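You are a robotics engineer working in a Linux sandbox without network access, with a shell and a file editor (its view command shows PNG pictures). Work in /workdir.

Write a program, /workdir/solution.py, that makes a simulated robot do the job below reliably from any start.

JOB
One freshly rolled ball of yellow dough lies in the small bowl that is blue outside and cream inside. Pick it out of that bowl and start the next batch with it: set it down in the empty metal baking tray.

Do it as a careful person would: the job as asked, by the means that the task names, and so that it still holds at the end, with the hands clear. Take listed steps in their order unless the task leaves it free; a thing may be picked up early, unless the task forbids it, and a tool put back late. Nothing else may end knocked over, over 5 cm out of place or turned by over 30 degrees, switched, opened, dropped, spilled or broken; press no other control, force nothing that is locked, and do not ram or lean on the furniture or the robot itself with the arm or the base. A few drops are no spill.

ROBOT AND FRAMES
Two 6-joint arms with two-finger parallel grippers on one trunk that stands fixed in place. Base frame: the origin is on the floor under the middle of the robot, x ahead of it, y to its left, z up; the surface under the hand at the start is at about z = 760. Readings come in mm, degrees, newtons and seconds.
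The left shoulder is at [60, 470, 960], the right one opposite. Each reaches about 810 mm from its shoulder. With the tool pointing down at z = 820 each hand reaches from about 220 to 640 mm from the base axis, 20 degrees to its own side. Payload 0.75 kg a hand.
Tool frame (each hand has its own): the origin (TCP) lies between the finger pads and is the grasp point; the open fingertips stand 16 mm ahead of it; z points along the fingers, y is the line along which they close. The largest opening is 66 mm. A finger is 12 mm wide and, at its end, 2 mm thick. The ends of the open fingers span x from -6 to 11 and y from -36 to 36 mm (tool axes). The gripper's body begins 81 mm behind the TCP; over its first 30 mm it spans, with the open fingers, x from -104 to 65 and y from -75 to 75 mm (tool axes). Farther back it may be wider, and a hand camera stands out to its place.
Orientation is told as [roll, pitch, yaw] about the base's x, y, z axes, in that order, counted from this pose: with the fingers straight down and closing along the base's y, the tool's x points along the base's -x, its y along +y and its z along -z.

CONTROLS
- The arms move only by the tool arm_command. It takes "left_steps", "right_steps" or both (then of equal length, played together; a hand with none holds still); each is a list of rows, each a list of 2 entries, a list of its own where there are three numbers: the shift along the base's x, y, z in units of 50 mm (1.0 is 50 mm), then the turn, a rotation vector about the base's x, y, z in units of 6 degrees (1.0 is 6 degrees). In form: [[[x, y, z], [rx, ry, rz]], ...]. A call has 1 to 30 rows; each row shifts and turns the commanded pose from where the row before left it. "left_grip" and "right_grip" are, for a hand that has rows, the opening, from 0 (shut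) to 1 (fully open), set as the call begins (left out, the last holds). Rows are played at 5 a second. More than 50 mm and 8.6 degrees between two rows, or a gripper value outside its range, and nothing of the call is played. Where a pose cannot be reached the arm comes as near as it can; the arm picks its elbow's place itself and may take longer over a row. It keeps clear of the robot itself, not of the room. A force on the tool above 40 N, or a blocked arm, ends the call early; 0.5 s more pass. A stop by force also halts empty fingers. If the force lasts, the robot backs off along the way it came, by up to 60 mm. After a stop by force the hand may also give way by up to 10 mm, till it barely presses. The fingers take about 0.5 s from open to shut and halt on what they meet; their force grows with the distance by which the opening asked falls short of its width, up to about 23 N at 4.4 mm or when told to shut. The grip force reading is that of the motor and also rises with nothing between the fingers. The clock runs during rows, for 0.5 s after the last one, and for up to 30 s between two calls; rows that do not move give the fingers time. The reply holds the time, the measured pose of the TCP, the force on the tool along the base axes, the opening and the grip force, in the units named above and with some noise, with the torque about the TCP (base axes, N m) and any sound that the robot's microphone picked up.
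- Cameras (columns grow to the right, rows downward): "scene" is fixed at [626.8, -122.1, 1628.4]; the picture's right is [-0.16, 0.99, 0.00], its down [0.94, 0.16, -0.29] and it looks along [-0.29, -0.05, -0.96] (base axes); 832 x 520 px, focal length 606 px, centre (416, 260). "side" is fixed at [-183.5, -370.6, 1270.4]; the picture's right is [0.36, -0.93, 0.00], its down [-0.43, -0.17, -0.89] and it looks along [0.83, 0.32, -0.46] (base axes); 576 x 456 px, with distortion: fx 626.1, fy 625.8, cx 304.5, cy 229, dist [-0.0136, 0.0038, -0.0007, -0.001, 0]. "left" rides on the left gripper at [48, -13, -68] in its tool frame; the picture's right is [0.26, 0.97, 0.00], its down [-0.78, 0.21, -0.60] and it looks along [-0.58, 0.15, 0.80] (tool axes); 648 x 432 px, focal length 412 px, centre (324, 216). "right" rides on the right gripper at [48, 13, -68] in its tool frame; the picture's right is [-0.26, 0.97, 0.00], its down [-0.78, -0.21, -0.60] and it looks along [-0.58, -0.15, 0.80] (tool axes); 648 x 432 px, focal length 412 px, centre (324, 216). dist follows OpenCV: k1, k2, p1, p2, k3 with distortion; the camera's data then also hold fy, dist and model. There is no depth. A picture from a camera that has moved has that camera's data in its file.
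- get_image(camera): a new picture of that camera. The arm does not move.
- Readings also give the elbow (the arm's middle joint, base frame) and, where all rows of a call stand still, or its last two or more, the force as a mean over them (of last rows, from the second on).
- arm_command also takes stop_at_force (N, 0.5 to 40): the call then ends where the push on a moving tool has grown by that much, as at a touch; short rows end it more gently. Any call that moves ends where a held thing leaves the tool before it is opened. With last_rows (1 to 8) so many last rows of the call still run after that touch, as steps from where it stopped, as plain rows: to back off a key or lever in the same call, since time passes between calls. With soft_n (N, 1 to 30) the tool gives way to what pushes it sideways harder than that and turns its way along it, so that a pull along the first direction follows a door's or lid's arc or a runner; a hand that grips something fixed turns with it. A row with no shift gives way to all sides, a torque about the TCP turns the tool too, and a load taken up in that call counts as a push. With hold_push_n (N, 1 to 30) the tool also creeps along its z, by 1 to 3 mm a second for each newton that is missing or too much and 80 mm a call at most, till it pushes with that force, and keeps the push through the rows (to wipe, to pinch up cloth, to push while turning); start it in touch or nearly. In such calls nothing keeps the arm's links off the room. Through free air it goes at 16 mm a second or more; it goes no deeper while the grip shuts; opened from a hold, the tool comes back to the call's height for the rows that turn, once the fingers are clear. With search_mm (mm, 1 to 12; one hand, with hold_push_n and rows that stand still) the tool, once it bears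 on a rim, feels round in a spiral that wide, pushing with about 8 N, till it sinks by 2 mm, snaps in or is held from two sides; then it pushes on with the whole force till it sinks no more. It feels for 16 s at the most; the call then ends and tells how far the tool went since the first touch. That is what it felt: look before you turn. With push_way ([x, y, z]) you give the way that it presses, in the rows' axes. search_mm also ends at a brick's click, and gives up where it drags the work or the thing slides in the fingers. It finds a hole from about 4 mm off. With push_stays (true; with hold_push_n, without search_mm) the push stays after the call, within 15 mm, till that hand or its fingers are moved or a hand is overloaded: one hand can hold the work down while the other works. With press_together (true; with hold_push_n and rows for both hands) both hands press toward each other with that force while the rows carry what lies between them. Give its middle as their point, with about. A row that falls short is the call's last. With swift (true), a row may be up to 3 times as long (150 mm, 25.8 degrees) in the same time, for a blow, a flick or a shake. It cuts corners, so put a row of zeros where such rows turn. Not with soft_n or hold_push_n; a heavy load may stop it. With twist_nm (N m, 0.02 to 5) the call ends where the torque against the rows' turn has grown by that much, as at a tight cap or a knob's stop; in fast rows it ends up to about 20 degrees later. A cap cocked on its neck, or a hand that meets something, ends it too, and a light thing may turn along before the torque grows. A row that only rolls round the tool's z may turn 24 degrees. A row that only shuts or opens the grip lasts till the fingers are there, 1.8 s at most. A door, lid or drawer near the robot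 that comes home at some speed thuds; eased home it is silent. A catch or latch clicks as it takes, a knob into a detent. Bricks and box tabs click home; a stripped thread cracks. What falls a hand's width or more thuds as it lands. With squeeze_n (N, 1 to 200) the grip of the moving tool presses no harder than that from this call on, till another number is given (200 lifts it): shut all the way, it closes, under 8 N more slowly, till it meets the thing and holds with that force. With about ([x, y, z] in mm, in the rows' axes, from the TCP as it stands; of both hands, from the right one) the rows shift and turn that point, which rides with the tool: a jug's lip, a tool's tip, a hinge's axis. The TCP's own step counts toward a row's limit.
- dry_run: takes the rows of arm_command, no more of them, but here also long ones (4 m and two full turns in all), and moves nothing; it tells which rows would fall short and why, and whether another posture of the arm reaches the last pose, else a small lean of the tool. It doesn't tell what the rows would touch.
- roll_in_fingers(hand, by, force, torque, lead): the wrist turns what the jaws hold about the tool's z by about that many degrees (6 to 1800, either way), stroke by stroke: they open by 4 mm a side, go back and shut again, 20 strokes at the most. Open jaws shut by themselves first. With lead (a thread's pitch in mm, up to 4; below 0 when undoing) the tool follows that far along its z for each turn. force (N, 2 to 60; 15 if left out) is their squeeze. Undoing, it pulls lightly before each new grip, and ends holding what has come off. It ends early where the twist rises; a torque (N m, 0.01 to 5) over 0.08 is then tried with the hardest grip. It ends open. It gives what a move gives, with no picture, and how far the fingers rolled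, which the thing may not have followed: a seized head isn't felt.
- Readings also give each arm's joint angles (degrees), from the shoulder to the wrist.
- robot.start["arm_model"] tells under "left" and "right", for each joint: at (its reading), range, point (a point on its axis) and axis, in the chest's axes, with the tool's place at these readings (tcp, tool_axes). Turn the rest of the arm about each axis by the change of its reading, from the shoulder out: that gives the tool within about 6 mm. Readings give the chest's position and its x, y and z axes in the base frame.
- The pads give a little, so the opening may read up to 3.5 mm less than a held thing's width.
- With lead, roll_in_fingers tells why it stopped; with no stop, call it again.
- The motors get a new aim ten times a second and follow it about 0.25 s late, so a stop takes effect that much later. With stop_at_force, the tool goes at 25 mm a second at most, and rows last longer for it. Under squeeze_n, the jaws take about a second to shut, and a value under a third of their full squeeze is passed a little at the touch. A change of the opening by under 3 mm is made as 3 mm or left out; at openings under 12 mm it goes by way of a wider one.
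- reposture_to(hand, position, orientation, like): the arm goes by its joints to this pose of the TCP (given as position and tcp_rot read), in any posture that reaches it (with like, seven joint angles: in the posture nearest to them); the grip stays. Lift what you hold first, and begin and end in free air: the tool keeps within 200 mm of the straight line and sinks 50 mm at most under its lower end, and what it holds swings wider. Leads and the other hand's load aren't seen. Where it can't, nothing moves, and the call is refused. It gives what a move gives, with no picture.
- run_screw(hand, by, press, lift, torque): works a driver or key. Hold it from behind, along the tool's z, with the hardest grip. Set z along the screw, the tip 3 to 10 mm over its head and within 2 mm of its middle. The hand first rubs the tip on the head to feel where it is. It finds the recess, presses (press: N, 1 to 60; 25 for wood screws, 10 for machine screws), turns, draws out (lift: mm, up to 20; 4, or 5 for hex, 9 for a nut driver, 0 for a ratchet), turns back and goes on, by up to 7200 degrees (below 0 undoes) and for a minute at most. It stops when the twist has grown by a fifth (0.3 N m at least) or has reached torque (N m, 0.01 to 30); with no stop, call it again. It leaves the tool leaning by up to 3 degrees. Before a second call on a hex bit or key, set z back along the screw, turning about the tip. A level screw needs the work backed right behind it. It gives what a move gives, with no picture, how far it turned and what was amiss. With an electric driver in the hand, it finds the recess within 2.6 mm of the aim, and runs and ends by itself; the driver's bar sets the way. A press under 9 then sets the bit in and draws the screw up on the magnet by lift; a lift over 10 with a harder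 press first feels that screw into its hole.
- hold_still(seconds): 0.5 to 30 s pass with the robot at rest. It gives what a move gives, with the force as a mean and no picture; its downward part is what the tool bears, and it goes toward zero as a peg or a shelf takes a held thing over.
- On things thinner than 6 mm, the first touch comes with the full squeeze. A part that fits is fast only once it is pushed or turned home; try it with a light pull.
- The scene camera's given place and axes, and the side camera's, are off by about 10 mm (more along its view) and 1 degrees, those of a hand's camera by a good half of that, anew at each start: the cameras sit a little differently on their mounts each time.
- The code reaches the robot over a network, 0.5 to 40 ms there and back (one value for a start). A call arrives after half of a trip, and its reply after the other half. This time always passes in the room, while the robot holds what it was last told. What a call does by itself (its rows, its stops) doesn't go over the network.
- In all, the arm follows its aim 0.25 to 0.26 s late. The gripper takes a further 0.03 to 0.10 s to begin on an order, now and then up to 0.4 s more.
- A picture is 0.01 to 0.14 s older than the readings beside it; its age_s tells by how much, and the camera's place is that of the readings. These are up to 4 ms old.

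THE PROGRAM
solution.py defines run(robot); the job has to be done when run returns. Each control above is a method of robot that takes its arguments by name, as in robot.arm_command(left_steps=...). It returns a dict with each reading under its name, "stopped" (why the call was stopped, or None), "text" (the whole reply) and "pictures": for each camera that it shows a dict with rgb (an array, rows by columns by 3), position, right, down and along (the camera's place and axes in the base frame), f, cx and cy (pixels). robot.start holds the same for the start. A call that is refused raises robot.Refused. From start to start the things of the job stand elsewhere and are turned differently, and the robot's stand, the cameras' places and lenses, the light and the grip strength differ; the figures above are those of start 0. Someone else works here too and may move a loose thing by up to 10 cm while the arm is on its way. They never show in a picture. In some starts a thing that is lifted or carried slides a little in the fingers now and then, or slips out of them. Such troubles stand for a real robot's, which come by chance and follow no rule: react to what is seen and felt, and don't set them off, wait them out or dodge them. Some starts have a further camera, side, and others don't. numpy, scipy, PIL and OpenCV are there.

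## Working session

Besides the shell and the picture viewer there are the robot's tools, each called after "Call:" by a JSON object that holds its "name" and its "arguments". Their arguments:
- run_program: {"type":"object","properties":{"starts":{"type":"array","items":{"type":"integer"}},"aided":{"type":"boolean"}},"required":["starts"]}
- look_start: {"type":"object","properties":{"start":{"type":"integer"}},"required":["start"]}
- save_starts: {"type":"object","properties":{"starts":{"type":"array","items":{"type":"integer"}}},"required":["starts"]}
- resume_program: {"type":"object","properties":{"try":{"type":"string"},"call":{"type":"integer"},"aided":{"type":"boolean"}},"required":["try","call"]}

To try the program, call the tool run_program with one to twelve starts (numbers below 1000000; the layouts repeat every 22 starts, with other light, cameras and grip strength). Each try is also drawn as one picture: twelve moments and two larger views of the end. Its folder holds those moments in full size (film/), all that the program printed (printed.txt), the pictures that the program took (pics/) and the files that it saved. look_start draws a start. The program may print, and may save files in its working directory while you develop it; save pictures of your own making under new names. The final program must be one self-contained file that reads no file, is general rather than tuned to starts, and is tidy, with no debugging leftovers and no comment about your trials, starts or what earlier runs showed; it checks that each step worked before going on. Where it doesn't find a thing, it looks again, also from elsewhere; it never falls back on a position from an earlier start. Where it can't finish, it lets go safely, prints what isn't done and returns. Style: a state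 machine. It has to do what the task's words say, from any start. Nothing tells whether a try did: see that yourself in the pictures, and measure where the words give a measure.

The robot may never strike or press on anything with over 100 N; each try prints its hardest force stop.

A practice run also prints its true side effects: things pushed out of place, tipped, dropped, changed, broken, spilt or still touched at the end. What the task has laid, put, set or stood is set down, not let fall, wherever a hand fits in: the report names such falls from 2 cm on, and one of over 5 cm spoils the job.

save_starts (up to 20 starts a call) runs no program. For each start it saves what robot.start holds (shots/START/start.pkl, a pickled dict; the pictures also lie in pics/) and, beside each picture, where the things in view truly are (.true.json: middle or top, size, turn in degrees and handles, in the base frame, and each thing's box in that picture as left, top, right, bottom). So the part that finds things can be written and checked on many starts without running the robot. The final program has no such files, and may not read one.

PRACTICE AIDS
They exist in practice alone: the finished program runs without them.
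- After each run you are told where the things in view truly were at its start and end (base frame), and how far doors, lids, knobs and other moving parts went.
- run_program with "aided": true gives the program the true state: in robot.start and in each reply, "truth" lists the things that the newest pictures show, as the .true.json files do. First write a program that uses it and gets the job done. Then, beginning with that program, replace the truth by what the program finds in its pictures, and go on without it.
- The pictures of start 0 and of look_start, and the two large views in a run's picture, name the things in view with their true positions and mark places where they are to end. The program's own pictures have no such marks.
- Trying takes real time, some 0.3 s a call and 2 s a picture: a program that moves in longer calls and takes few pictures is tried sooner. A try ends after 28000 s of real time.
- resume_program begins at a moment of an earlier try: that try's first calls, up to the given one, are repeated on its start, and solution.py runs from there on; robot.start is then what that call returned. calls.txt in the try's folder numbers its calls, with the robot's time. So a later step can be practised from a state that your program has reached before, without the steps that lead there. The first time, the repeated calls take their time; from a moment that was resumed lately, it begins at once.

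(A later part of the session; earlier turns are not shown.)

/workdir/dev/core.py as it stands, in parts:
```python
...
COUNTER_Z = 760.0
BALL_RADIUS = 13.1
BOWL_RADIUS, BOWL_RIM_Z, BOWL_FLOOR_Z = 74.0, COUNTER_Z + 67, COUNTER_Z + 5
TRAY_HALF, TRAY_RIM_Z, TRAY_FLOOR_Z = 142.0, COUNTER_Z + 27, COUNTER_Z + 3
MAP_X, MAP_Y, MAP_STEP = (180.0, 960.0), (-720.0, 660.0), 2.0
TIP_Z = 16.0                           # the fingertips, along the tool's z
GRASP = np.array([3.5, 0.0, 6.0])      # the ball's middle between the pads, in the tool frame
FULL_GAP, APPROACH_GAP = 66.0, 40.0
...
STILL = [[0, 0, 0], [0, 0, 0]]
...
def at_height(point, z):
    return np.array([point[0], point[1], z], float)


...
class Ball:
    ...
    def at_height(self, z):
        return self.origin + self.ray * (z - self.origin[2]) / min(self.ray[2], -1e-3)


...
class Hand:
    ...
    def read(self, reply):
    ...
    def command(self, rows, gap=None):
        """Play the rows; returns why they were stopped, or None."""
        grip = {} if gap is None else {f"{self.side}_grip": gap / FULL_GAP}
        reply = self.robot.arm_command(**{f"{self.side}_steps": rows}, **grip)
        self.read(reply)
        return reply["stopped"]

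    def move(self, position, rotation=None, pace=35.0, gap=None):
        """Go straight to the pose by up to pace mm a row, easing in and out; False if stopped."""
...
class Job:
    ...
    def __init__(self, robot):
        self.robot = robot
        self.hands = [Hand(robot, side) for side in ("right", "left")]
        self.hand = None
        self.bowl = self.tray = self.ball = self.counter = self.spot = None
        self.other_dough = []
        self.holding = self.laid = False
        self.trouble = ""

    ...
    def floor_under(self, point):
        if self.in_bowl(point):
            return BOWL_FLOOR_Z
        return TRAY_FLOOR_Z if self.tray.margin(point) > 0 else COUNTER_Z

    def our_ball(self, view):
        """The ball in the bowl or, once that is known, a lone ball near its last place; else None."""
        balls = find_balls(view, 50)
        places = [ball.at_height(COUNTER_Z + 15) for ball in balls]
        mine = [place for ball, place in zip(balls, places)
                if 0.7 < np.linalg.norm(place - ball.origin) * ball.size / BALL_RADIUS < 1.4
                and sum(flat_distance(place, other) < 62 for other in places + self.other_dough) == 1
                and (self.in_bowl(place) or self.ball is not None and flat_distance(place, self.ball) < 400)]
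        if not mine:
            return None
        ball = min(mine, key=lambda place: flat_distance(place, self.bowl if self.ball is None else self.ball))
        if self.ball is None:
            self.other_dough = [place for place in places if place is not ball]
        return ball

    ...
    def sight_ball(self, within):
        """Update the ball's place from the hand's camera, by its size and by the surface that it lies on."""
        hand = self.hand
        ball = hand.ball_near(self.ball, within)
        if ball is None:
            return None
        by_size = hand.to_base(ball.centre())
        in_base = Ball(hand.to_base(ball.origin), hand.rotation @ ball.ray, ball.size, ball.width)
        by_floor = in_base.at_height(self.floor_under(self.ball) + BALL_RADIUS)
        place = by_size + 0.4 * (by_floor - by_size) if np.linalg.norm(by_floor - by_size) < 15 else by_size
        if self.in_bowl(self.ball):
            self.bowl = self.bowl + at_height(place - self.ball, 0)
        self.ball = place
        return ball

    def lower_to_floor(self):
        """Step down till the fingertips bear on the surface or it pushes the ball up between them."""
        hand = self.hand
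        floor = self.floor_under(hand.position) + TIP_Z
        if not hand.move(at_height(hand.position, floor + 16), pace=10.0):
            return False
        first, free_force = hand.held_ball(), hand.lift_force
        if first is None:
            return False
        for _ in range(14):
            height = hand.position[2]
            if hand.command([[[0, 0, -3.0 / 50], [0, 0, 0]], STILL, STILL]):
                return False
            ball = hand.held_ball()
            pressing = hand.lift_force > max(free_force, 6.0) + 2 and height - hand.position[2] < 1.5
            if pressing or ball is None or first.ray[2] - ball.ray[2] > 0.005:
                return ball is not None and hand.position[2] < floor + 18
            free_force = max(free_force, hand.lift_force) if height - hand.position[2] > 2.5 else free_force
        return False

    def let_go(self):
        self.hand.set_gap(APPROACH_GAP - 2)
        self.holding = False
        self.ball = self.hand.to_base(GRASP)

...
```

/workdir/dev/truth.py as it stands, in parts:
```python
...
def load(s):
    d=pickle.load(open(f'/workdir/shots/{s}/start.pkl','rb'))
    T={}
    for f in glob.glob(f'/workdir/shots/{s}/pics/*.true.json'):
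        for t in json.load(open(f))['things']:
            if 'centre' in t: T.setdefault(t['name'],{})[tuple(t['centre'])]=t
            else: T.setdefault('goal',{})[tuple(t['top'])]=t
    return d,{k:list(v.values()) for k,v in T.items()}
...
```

View /workdir/runs/007_start3/film.png

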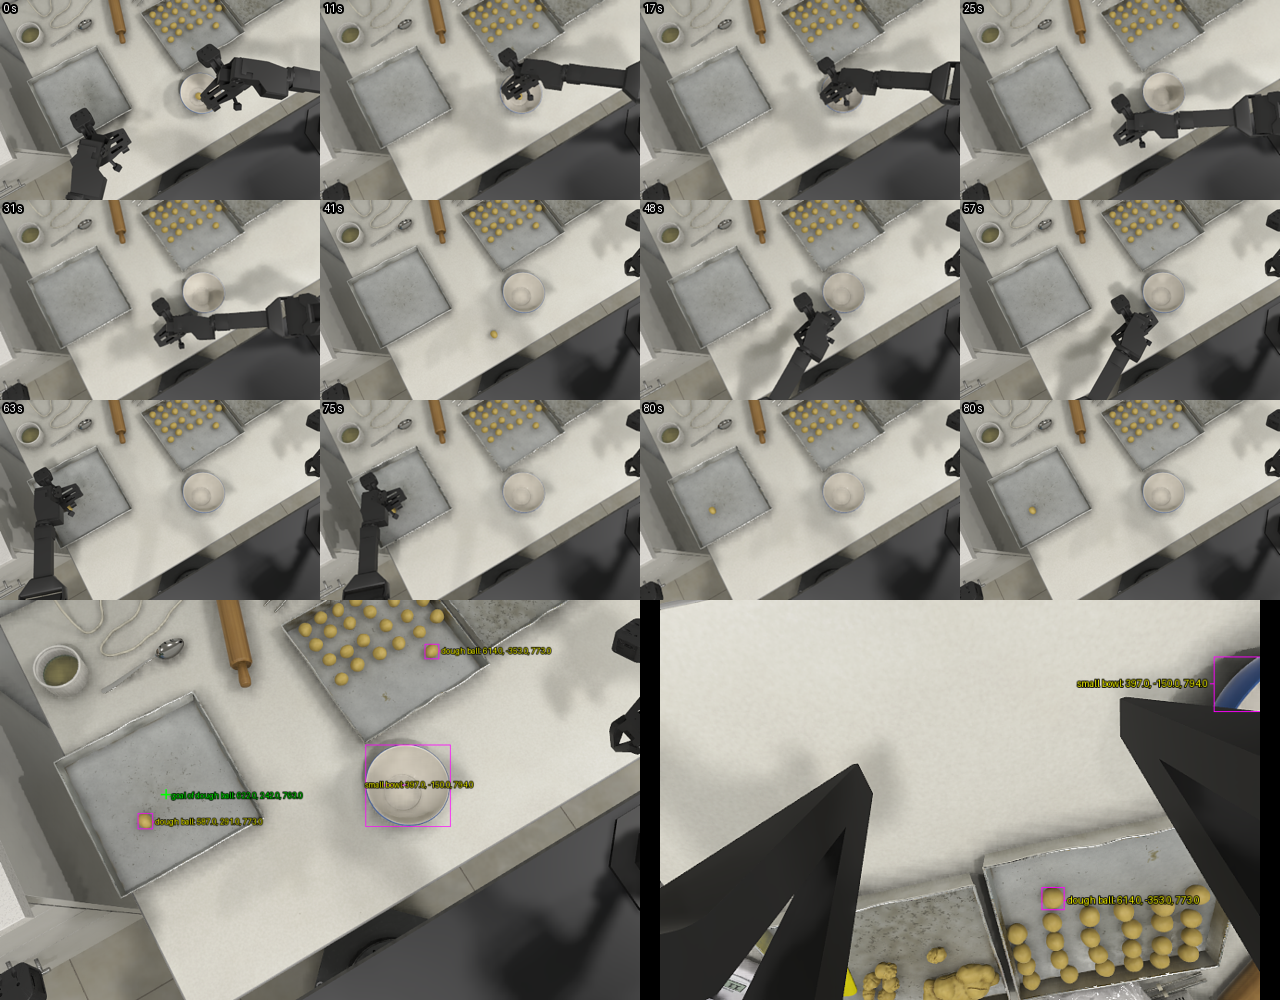

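```bash
cd /workdir && python3 -c "
import json,glob
for s in (0,3,5):
    f=sorted(glob.glob(f'shots/{s}/pics/*scene*.true.json'))[0]
    T=json.load(open(f))
    T=T if isinstance(T,list) else T.get('things',T)
    for t in T:
        if t['name'] in('dough ball','small bowl','spare baking tray'): print(s,t)
"
for d in runs/003* runs/004* runs/005* runs/006*; do echo == $d; tail -12 $d/printed.txt | cut -c1-220; done
```

```text
0 {'name': 'dough ball', 'centre': [400.0, -340.0, 778.0], 'corners': [[414.0, -339.0, 780.0], [403.0, -327.0, 779.0], [386.0, -341.0, 780.0], [401.0, -352.0, 774.0]], 'top_z': 791.0, 'box': [284, 245, 303, 265]}
0 {'name': 'spare baking tray', 'top': [531.0, -28.0, 763.0], 'size': [260.0, 260.0], 'yaw': 86.0}
0 {'name': 'small bowl', 'centre': [400.0, -340.0, 794.0], 'size': [150.0, 148.0, 68.0], 'yaw': -90.0, 'tilt': 0, 'foot_top_z': [760.0, 828.0], 'box': [232, 194, 340, 298]}
0 {'name': 'spare baking tray', 'centre': [531.0, -28.0, 774.0], 'size': [289.0, 289.0, 28.0], 'yaw': 86.0, 'tilt': 0, 'foot_top_z': [760.0, 788.0], 'box': [366, 258, 616, 519]}
0 {'name': 'dough ball', 'centre': [650.0, -366.0, 774.0], 'corners': [[664.0, -364.0, 774.0], [654.0, -353.0, 775.0], [639.0, -368.0, 774.0], [649.0, -380.0, 775.0]], 'top_z': 786.0, 'box': [224, 418, 245, 438]}
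0 {'name': 'dough ball', 'centre': [662.0, -409.0, 773.0], 'corners': [[675.0, -407.0, 774.0], [659.0, -396.0, 774.0], [649.0, -412.0, 774.0], [665.0, -423.0, 774.0]], 'top_z': 787.0, 'box': [190, 420, 213, 442]}
0 {'name': 'dough ball', 'centre': [614.0, -552.0, 773.0], 'corners': [[624.0, -545.0, 774.0], [611.0, -540.0, 775.0], [603.0, -559.0, 774.0], [617.0, -565.0, 775.0]], 'top_z': 786.0, 'box': [99, 368, 121, 387]}
0 {'name': 'dough ball', 'centre': [661.0, -461.0, 774.0], 'corners': [[674.0, -458.0, 775.0], [663.0, -447.0, 774.0], [647.0, -463.0, 775.0], [658.0, -473.0, 775.0]], 'top_z': 786.0, 'box': [155, 413, 176, 435]}
0 {'name': 'dough ball', 'centre': [661.0, -505.0, 772.0], 'corners': [[674.0, -509.0, 774.0], [669.0, -494.0, 773.0], [648.0, -501.0, 775.0], [662.0, -518.0, 773.0]], 'top_z': 786.0, 'box': [122, 408, 144, 429]}
0 {'name': 'dough ball', 'centre': [697.0, -406.0, 772.0], 'corners': [[708.0, -412.0, 773.0], [699.0, -392.0, 774.0], [685.0, -408.0, 773.0], [694.0, -419.0, 775.0]], 'top_z': 786.0, 'box': [186, 448, 209, 469]}
0 {'name': 'dough ball', 'centre': [699.0, -367.0, 774.0], 'corners': [[709.0, -372.0, 769.0], [705.0, -355.0, 774.0], [691.0, -357.0, 774.0], [693.0, -379.0, 774.0]], 'top_z': 785.0, 'box': [215, 455, 236, 475]}
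0 {'name': 'dough ball', 'centre': [702.0, -447.0, 773.0], 'corners': [[713.0, -443.0, 773.0], [697.0, -434.0, 774.0], [689.0, -450.0, 775.0], [705.0, -459.0, 774.0]], 'top_z': 787.0, 'box': [156, 446, 178, 467]}
0 {'name': 'dough ball', 'centre': [661.0, -555.0, 774.0], 'corners': [[674.0, -554.0, 775.0], [661.0, -543.0, 774.0], [649.0, -555.0, 774.0], [662.0, -567.0, 773.0]], 'top_z': 786.0, 'box': [88, 403, 109, 423]}
3 {'name': 'dough ball', 'centre': [400.0, -140.0, 778.0], 'corners': [[414.0, -139.0, 780.0], [403.0, -127.0, 779.0], [386.0, -141.0, 780.0], [401.0, -152.0, 774.0]], 'top_z': 791.0, 'box': [507, 240, 523, 260]}
3 {'name': 'spare baking tray', 'top': [622.0, 242.0, 763.0], 'size': [260.0, 260.0], 'yaw': 90.0}
3 {'name': 'small bowl', 'centre': [400.0, -140.0, 794.0], 'size': [150.0, 148.0, 68.0], 'yaw': -90.0, 'tilt': 0, 'foot_top_z': [760.0, 828.0], 'box': [468, 189, 578, 296]}
3 {'name': 'spare baking tray', 'centre': [622.0, 242.0, 774.0], 'size': [289.0, 289.0, 28.0], 'yaw': 90.0, 'tilt': 0, 'foot_top_z': [760.0, 788.0], 'box': [69, 118, 345, 388]}
3 {'name': 'dough ball', 'centre': [650.0, -166.0, 774.0], 'corners': [[664.0, -164.0, 774.0], [654.0, -153.0, 775.0], [639.0, -169.0, 774.0], [649.0, -180.0, 775.0]], 'top_z': 786.0, 'box': [435, 94, 453, 112]}
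3 {'name': 'dough ball', 'centre': [662.0, -210.0, 773.0], 'corners': [[675.0, -207.0, 774.0], [659.0, -196.0, 774.0], [649.0, -212.0, 774.0], [665.0, -223.0, 774.0]], 'top_z': 787.0, 'box': [455, 75, 474, 93]}
3 {'name': 'dough ball', 'centre': [661.0, -261.0, 774.0], 'corners': [[674.0, -258.0, 775.0], [663.0, -247.0, 774.0], [647.0, -263.0, 775.0], [658.0, -273.0, 775.0]], 'top_z': 786.0, 'box': [484, 60, 503, 78]}
3 {'name': 'dough ball', 'centre': [614.0, -353.0, 773.0], 'corners': [[624.0, -346.0, 774.0], [611.0, -340.0, 775.0], [603.0, -360.0, 774.0], [617.0, -365.0, 775.0]], 'top_z': 786.0, 'box': [552, 57, 570, 76]}
3 {'name': 'dough ball', 'centre': [699.0, -167.0, 774.0], 'corners': [[709.0, -172.0, 769.0], [705.0, -155.0, 774.0], [691.0, -157.0, 774.0], [693.0, -179.0, 774.0]], 'top_z': 785.0, 'box': [419, 69, 437, 86]}
3 {'name': 'dough ball', 'centre': [661.0, -305.0, 772.0], 'corners': [[674.0, -309.0, 774.0], [669.0, -295.0, 773.0], [648.0, -301.0, 775.0], [662.0, -318.0, 773.0]], 'top_z': 786.0, 'box': [510, 47, 527, 66]}
3 {'name': 'dough ball', 'centre': [697.0, -206.0, 772.0], 'corners': [[708.0, -213.0, 773.0], [699.0, -193.0, 774.0], [685.0, -208.0, 773.0], [694.0, -219.0, 775.0]], 'top_z': 786.0, 'box': [442, 58, 460, 76]}
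5 {'name': 'dough ball', 'centre': [400.0, -140.0, 778.0], 'corners': [[414.0, -139.0, 780.0], [403.0, -127.0, 779.0], [386.0, -141.0, 780.0], [401.0, -152.0, 774.0]], 'top_z': 791.0, 'box': [320, 253, 335, 269]}
5 {'name': 'spare baking tray', 'top': [535.0, 143.0, 763.0], 'size': [260.0, 260.0], 'yaw': 5.0}
5 {'name': 'small bowl', 'centre': [400.0, -140.0, 794.0], 'size': [150.0, 148.0, 68.0], 'yaw': -90.0, 'tilt': 0, 'foot_top_z': [760.0, 828.0], 'box': [282, 212, 367, 294]}
5 {'name': 'spare baking tray', 'centre': [535.0, 143.0, 774.0], 'size': [289.0, 289.0, 28.0], 'yaw': 5.0, 'tilt': 0, 'foot_top_z': [760.0, 788.0], 'box': [309, 295, 539, 520]}
5 {'name': 'dough ball', 'centre': [650.0, -166.0, 774.0], 'corners': [[664.0, -164.0, 774.0], [654.0, -153.0, 775.0], [639.0, -169.0, 774.0], [649.0, -180.0, 775.0]], 'top_z': 786.0, 'box': [229, 366, 244, 382]}
5 {'name': 'dough ball', 'centre': [662.0, -210.0, 773.0], 'corners': [[675.0, -207.0, 774.0], [659.0, -196.0, 774.0], [649.0, -212.0, 774.0], [665.0, -223.0, 774.0]], 'top_z': 787.0, 'box': [204, 359, 221, 375]}
5 {'name': 'dough ball', 'centre': [661.0, -261.0, 774.0], 'corners': [[674.0, -258.0, 775.0], [663.0, -247.0, 774.0], [647.0, -263.0, 775.0], [658.0, -273.0, 775.0]], 'top_z': 786.0, 'box': [181, 344, 197, 360]}
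5 {'name': 'dough ball', 'centre': [614.0, -353.0, 773.0], 'corners': [[624.0, -346.0, 774.0], [611.0, -340.0, 775.0], [603.0, -360.0, 774.0], [617.0, -365.0, 775.0]], 'top_z': 786.0, 'box': [154, 296, 171, 311]}
5 {'name': 'dough ball', 'centre': [661.0, -305.0, 772.0], 'corners': [[674.0, -309.0, 774.0], [669.0, -295.0, 773.0], [648.0, -301.0, 775.0], [662.0, -318.0, 773.0]], 'top_z': 786.0, 'box': [159, 331, 176, 347]}
5 {'name': 'dough ball', 'centre': [699.0, -167.0, 774.0], 'corners': [[709.0, -172.0, 769.0], [705.0, -155.0, 774.0], [691.0, -157.0, 774.0], [693.0, -179.0, 774.0]], 'top_z': 785.0, 'box': [212, 390, 228, 406]}
5 {'name': 'dough ball', 'centre': [697.0, -206.0, 772.0], 'corners': [[708.0, -213.0, 773.0], [699.0, -193.0, 774.0], [685.0, -208.0, 773.0], [694.0, -219.0, 775.0]], 'top_z': 786.0, 'box': [193, 377, 210, 393]}
== runs/003_start0
[0, 0, 2] {'stopped': None, 't': 14.2, 'right_position': [396.2, -340.5, 868.8], 'right_tcp_rot': [-0.6, 1.1, 0.0], 'right_contact_force': [-0.5, 0.2, -6.5], 'right_wrist_torque': [0.21, -0.43, -0.05], 'right_finger_gap'
[0, 0, -2] {'stopped': None, 't': 15.0, 'right_position': [396.3, -340.5, 868.9], 'right_tcp_rot': [-0.6, 1.1, 0.0], 'right_contact_force': [2.4, 0.8, -1.9], 'right_wrist_torque': [-0.06, 0.17, -0.03], 'right_finger_gap'
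[0, 0, -2] {'stopped': None, 't': 15.7, 'right_position': [396.9, -340.0, 869.2], 'right_tcp_rot': [-0.6, 0.9, 0.0], 'right_contact_force': [3.9, 0.9, 0.1], 'right_wrist_torque': [-0.13, 0.43, -0.01], 'right_finger_gap':
[0, 0, -2] {'stopped': None, 't': 16.4, 'right_position': [398.0, -339.7, 869.0], 'right_tcp_rot': [-0.4, 0.5, 0.0], 'right_contact_force': [6.8, 3.3, 1.7], 'right_wrist_torque': [-0.09, 0.41, -0.02], 'right_finger_gap':
grip {'stopped': None, 't': 18.0, 'right_position': [398.0, -339.9, 869.0], 'right_tcp_rot': [-0.2, 0.6, 0.1], 'right_contact_force': [1.5, 1.7, 0.5], 'right_mean force': [2.45, 1.93, 0.85], 'right_wrist_torque': [-0.09,
img {'stopped': None} ['right']
grip {'stopped': None, 't': 19.5, 'right_position': [398.3, -340.5, 869.0], 'right_tcp_rot': [-0.4, 0.6, 0.1], 'right_contact_force': [-0.3, -0.3, -0.8], 'right_mean force': [0.01, 0.21, -0.18], 'right_wrist_torque': [0.
img {'stopped': None} ['right']
grip {'stopped': None, 't': 21.1, 'right_position': [398.3, -340.6, 868.9], 'right_tcp_rot': [-0.2, 0.6, 0.2], 'right_contact_force': [2.5, 2.2, 0.1], 'right_mean force': [1.2, 1.29, 0.33], 'right_wrist_torque': [-0.1, 0
img {'stopped': None} ['right']
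taken
right hand would fall short: row 1 (row 1: joint 2 at its end (1 is at the shoulder); short by 169.0 mm and 0.0 degrees; no clear posture reaches the last pose from here)
== runs/004_start4
chest axes: [[1.0, 0.0, 0.0], [0.0, 1.0, 0.0], [0.0, 0.0, 1.0]]
Traceback (most recent call last):
  File "solution.py", line 378, in run
    h.grip(0,4,8);st('grip');print(h.reply['text'][-300:]);see()
                                                           ~~~^^
  File "solution.py", line 365, in see
    b=min(bs,key=lambda b:np.linalg.norm(h.to_base(b.centre())-B))
ValueError: min() iterable argument is empty
== runs/004_start6
lift 15.2 [396.3 -43.8 786.5] [-0.7  0.6  0. ] F [-1.3 -0.8 -2.8] gap 0.0 24.0 None
Traceback (most recent call last):
  File "solution.py", line 379, in run
    h.move(h.position+UP*15,pace=8);st('lift');see()
                                               ~~~^^
  File "solution.py", line 365, in see
    b=min(bs,key=lambda b:np.linalg.norm(h.to_base(b.centre())-B))
ValueError: min() iterable argument is empty
== runs/005_start0
  none {'name': 'dough ball', 'centre': [392.0, -343.0, 808.0], 'corners': [[422.0, -342.0, 810.0], [422.0, -341.0, 801.0], [363.0, -343.0, 801.0], [364.0, -346.0, 802.0]], 'top_z': 836.0}
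lift 42.4 [ 394.  -342.3  860.5] F [ -2.7  -0.5 -11.2] gap 5.1 2.4 None
   see [-227.8  -16.4   63.6] share 0.39 base [ 620.1 -359.   791.1] truth [394.0, -343.0, 857.0] 886.0 [59.  6.  9.]
carry 44.4 [ 378.5 -213.   871.9] F [-12.3 -11.6  -0.5] gap 5.1 1.8 None
  none {'name': 'dough ball', 'centre': [379.0, -214.0, 868.0], 'corners': [[409.0, -212.0, 871.0], [410.0, -211.0, 862.0], [350.0, -213.0, 861.0], [351.0, -217.0, 861.0]], 'top_z': 897.0}
carry 46.4 [ 398.1 -339.2  864.7] F [15.7  7.2 -3.4] gap 5.0 1.8 None
   see [-55.8   8.9 138. ] share 0.33 base [ 451.  -331.4  725.5] truth [398.0, -340.0, 861.0] 890.0 [60.  5. 10.]
down 48.6 [ 401.3 -339.9  807.6] F [4.1 3.  6.1] gap 5.0 1.7 None
  none {'name': 'dough ball', 'centre': [401.0, -340.0, 804.0], 'corners': [[432.0, -338.0, 806.0], [433.0, -338.0, 797.0], [372.0, -339.0, 796.0], [373.0, -343.0, 797.0]], 'top_z': 833.0}
open 50.6 [ 401.1 -339.7  807.3] F [0.9 0.9 0.3] gap 42.0 0.0 None
  none {'name': 'dough ball', 'centre': [401.0, -335.0, 780.0], 'corners': [[433.0, -335.0, 773.0], [432.0, -332.0, 781.0], [372.0, -335.0, 782.0], [373.0, -340.0, 776.0]], 'top_z': 806.0}
   see [14.7 15.9 48. ] share 0.50 base [ 381.4 -326.   862.5] truth [399.0, -327.0, 774.0] 780.0 [60. 37. 11.]
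== runs/005_start3
   see [2.1 0.2 7.7] share 0.72 base [ 388.8 -135.7  800.7] truth [394.0, -145.0, 797.0] 811.0 [26. 24.  7.]
lift 14.8 [ 392.8 -134.3  858.8] F [-0.5 -1.9 -8.7] gap 24.0 0.1 None
   see [2.  0.1 7.8] share 0.83 base [ 390.6 -134.4  851.1] truth [396.0, -143.0, 847.0] 861.0 [26. 24.  7.]
carry 16.8 [375.9  -1.7 877. ] F [-16.  -24.1  -2.1] gap 24.0 0.3 None
   see [ 0.5  0.6 10.5] share 0.83 base [375.4  -1.1 866.5] truth [383.0, -12.0, 862.0] 875.0 [21. 19.  1.]
carry 18.7 [ 393.4 -129.9  863.4] F [15.2 16.  -3.7] gap 24.0 0.1 None
   see [ 0.3 -0.3 10.9] share 0.83 base [ 392.9 -130.4  852.5] truth [398.0, -138.0, 849.0] 862.0 [22. 19.  1.]
down 20.9 [ 396.1 -128.2  812.8] F [0.  1.  4.6] gap 24.0 0.1 None
   see [ 0.5  0.2 10.6] share 0.78 base [ 395.7 -127.9  802.2] truth [401.0, -137.0, 798.0] 811.0 [21. 19.  1.]
open 22.4 [ 396.2 -128.   812.3] F [0.6 3.  6.5] gap 42.0 0.1 None
   see [-2.6 -1.8 29.6] share 1.00 base [ 399.2 -129.5  782.7] truth [404.0, -139.0, 778.0] 791.0 [25. 17.  5.]
   see [-13.4   4.8 124.4] share 1.00 base [ 405.  -129.2  784.1] truth [404.0, -139.0, 778.0] 791.0 [25. 17.  5.]
== runs/005_start6
   see [ 7.   1.6 -0.1] share 0.56 base [386.6 -43.5 800.3] truth [394.0, -48.0, 792.0] 806.0 [27. 12.  2.]
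lift 31.4 [396.1 -42.5 850.5] F [-1.  -1.9 -9.6] gap 18.5 0.6 None
   see [ 7.6  1.6 -1.1] share 0.50 base [388.5 -40.9 851.7] truth [397.0, -45.0, 842.0] 857.0 [26. 12.  1.]
carry 32.8 [389.3  27.6 872.3] F [ -9.4 -14.4   0.3] gap 18.5 0.2 None
   see [ 7.4  1.1 -0. ] share 0.56 base [381.9  28.7 872.3] truth [385.0, 18.0, 850.0] 864.0 [26. 11.  2.]
carry 34.8 [ 407.  -103.1  856.7] F [15.5 17.5 -2.8] gap 18.5 0.1 None
   see [ 7.6  1.6 -1.1] share 0.50 base [ 399.4 -101.5  857.9] truth [408.0, -106.0, 849.0] 863.0 [26. 12.  1.]
down 37.0 [ 411.1 -103.3  807.8] F [4.  4.5 5.5] gap 18.5 0.1 None
   see [ 8.   1.8 -1.3] share 0.44 base [ 403.1 -101.5  809. ] truth [412.0, -106.0, 800.0] 814.0 [26. 12.  1.]
open 38.5 [ 409.7 -103.1  806.3] F [-3.2 -2.6  3.7] gap 41.5 0.1 None
   see [10.9 16.7 16.5] share 0.89 base [399.  -86.1 790. ] truth [407.0, -89.0, 779.0] 791.0 [26. 16. 10.]
   see [20.7 51.5 62.8] share 0.39 base [385.6 -55.2 839.6] truth [409.0, -42.0, 776.0] 786.0 [27. 18.  6.]
== runs/006_start14
rest 13.8 [631.8 231.4 814. ] [ -5.4 -12.4   0.9] F [10.5 -3.3  1.4] None
up 15.1 [630.5 232.1 880.9] [ -4.6 -10.5   0.7] F [-1.3  0.  -7.7] None
above lean 0 16.4 [572.4 288.2 881.8] [-0.8 -0.7  0. ] F [25.9 -9.7 -1.3] None
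hover 18.4 [571.4 291.  834.6] [-0.8 -2.2 -0.1] F [ 4.4 -2.   5.3] None
down f=5 22.2 [570.6 291.4 786.4] [-0.7 -2.1 -0.1] F [ 8.9 -4.1 -1.5] stopped in row 17 (left hand): the force on the tool changed by as much as was asked; the commanded pose now lies on the row's line, as far along as t
rest 23.2 [570.4 291.4 786.4] [-0.7 -2.1 -0.1] F [ 8.  -3.5 -3.1] None
up 24.5 [568.1 292.7 860.5] [-0.1 -0.4 -0.1] F [-1.3  0.2 -8.1] None
above lean 0 28.1 [325.9  61.6 891.4] [ 0.  -2.   0.1] F [-7.7 13.4 -2.9] None
hover 30.2 [321.4  57.3 819.5] [-0.7 -1.2  0.1] F [ 2.5 -2.3  6.5] None
down f=4 33.9 [320.5  58.6 778.8] [-0.8 -1.2 -0.1] F [ 3.9 -5.4  2.2] stopped in row 16 (left hand): the force on the tool changed by as much as was asked; the commanded pose now lies on the row's line, as far along as t
rest 34.8 [320.4  58.7 778.8] [-0.8 -1.2 -0.1] F [ 3.7 -4.8  2.3] None
up 36.1 [319.6  60.6 852.8] [ 0.7 -0.3  0.1] F [ 0.2  1.6 -8.3] None
== runs/006_start2
rest 11.0 [541.1 153.7 789.9] [-0.5 -0.9  0. ] F [-13.2   8.6  -3.5] None
up 12.3 [541.  153.4 863.9] [0.3 0.3 0. ] F [-1.7  1.7 -7.2] None
above lean 0 13.6 [486.3 206.6 881.4] [-0.5 -0.6  0. ] F [ 19.  -13.1  -1. ] None
hover 15.5 [484.9 209.7 831.6] [-1.5 -2.2  0.1] F [ 2.7 -2.7  6.3] None
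down f=5 19.9 [483.6 211.7 779.6] [-1.6 -2.4  0.1] F [ 5.3 -3.3  2.1] stopped in row 19 (left hand): the force on the tool changed by as much as was asked; the commanded pose now lies on the row's line, as far along as t
rest 20.8 [483.5 211.7 779.7] [-1.6 -2.4  0.1] F [ 5.  -3.3  1. ] None
up 22.1 [481.5 212.8 854.3] [-0.6 -0.7  0. ] F [-1.6  1.2 -9.2] None
above lean 0 24.6 [325.1  62.3 883.6] [-0.6 -1.8  0. ] F [-6.4 11.4 -3.7] None
hover 26.6 [321.8  57.  820.4] [-0.8 -1.1  0.2] F [ 3.2 -3.1  5.2] None
down f=4 30.4 [320.7  57.5 776.1] [-0.6 -0.9  0.1] F [ 4.8 -6.6  2. ] stopped in row 16 (left hand): the force on the tool changed by as much as was asked; the commanded pose now lies on the row's line, as far along as t
rest 31.3 [320.6  57.6 776.1] [-0.6 -0.9  0.1] F [ 4.2 -7.1  1.2] None
up 32.6 [319.5  59.7 850.3] [ 0.8 -0.1  0.2] F [-1.2  1.8 -8.1] None
```

```bash
cd /workdir && python3 - <<'EOF'
import re
p='dev/core.py'; s=open(p).read()
s=s.replace("""BALL_RADIUS = 13.1
BOWL_RADIUS, BOWL_RIM_Z, BOWL_FLOOR_Z = 74.0, COUNTER_Z + 67, COUNTER_Z + 5
""","""BALL_RADIUS, BALL_RISE = 13.1, 10.0    # the rise is its middle's height over what it lies on
BOWL_RADIUS, BOWL_RIM_Z, BOWL_FLOOR_Z = 74.0, COUNTER_Z + 67, COUNTER_Z + 8
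""")
s=s.replace("GRASP = np.array([3.5, 0.0, 6.0]) ","GRASP = np.array([3.5, 0.0, 8.5]) ")
s=s.replace("self.floor_under(self.ball) + BALL_RADIUS)","self.floor_under(self.ball) + BALL_RISE)")
s=s.replace("ball.at_height(COUNTER_Z + 15)","ball.at_height(TRAY_FLOOR_Z + BALL_RISE)")
old=s[s.index("    def lower_to_floor(self):"):s.index("    def let_go(self):")]
new='''    def lower_to_floor(self):
        """Step down till the surface holds the hand back; False if that is not felt where it should be."""
        hand = self.hand
        touch = self.floor_under(hand.position) + TIP_Z
        if not hand.move(at_height(hand.position, touch + 16), pace=10.0):
            return False
        free_force = max(hand.lift_force, 6.0)
        for _ in range(14):
            height = hand.position[2]
            if hand.command([[[0, 0, -3.0 / 50], [0, 0, 0]], STILL, STILL]):
                return False
            sunk = height - hand.position[2]
            if sunk < 1.5 and hand.lift_force > free_force + 2:
                return hand.position[2] < touch + 18
            if sunk > 2.5:
                free_force = max(free_force, hand.lift_force)
        return False

'''
s=s.replace(old,new)
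s=s.replace("""        self.other_dough = []
""","""        self.other_dough = []
        self.width = 2 * BALL_RADIUS
""",1)
open(p,'w').write(s)
EOF
cat dev/core.py dev/tail.py > solution.py && python3 -c "
import pickle
s=pickle.load(open('shots/0/start.pkl','rb'))
print(s['arm_model']['left']['range'], s['arm_model']['right']['range'])
"
```

```text
[[-175.0, 175.0], [-104.0, 70.0], [0.0, 0.0], [2.0, 178.0], [-175.0, 175.0], [-105.0, 126.0], [-175.0, 175.0]] [[-175.0, 175.0], [-104.0, 70.0], [0.0, 0.0], [2.0, 178.0], [-175.0, 175.0], [-105.0, 126.0], [-175.0, 175.0]]
```

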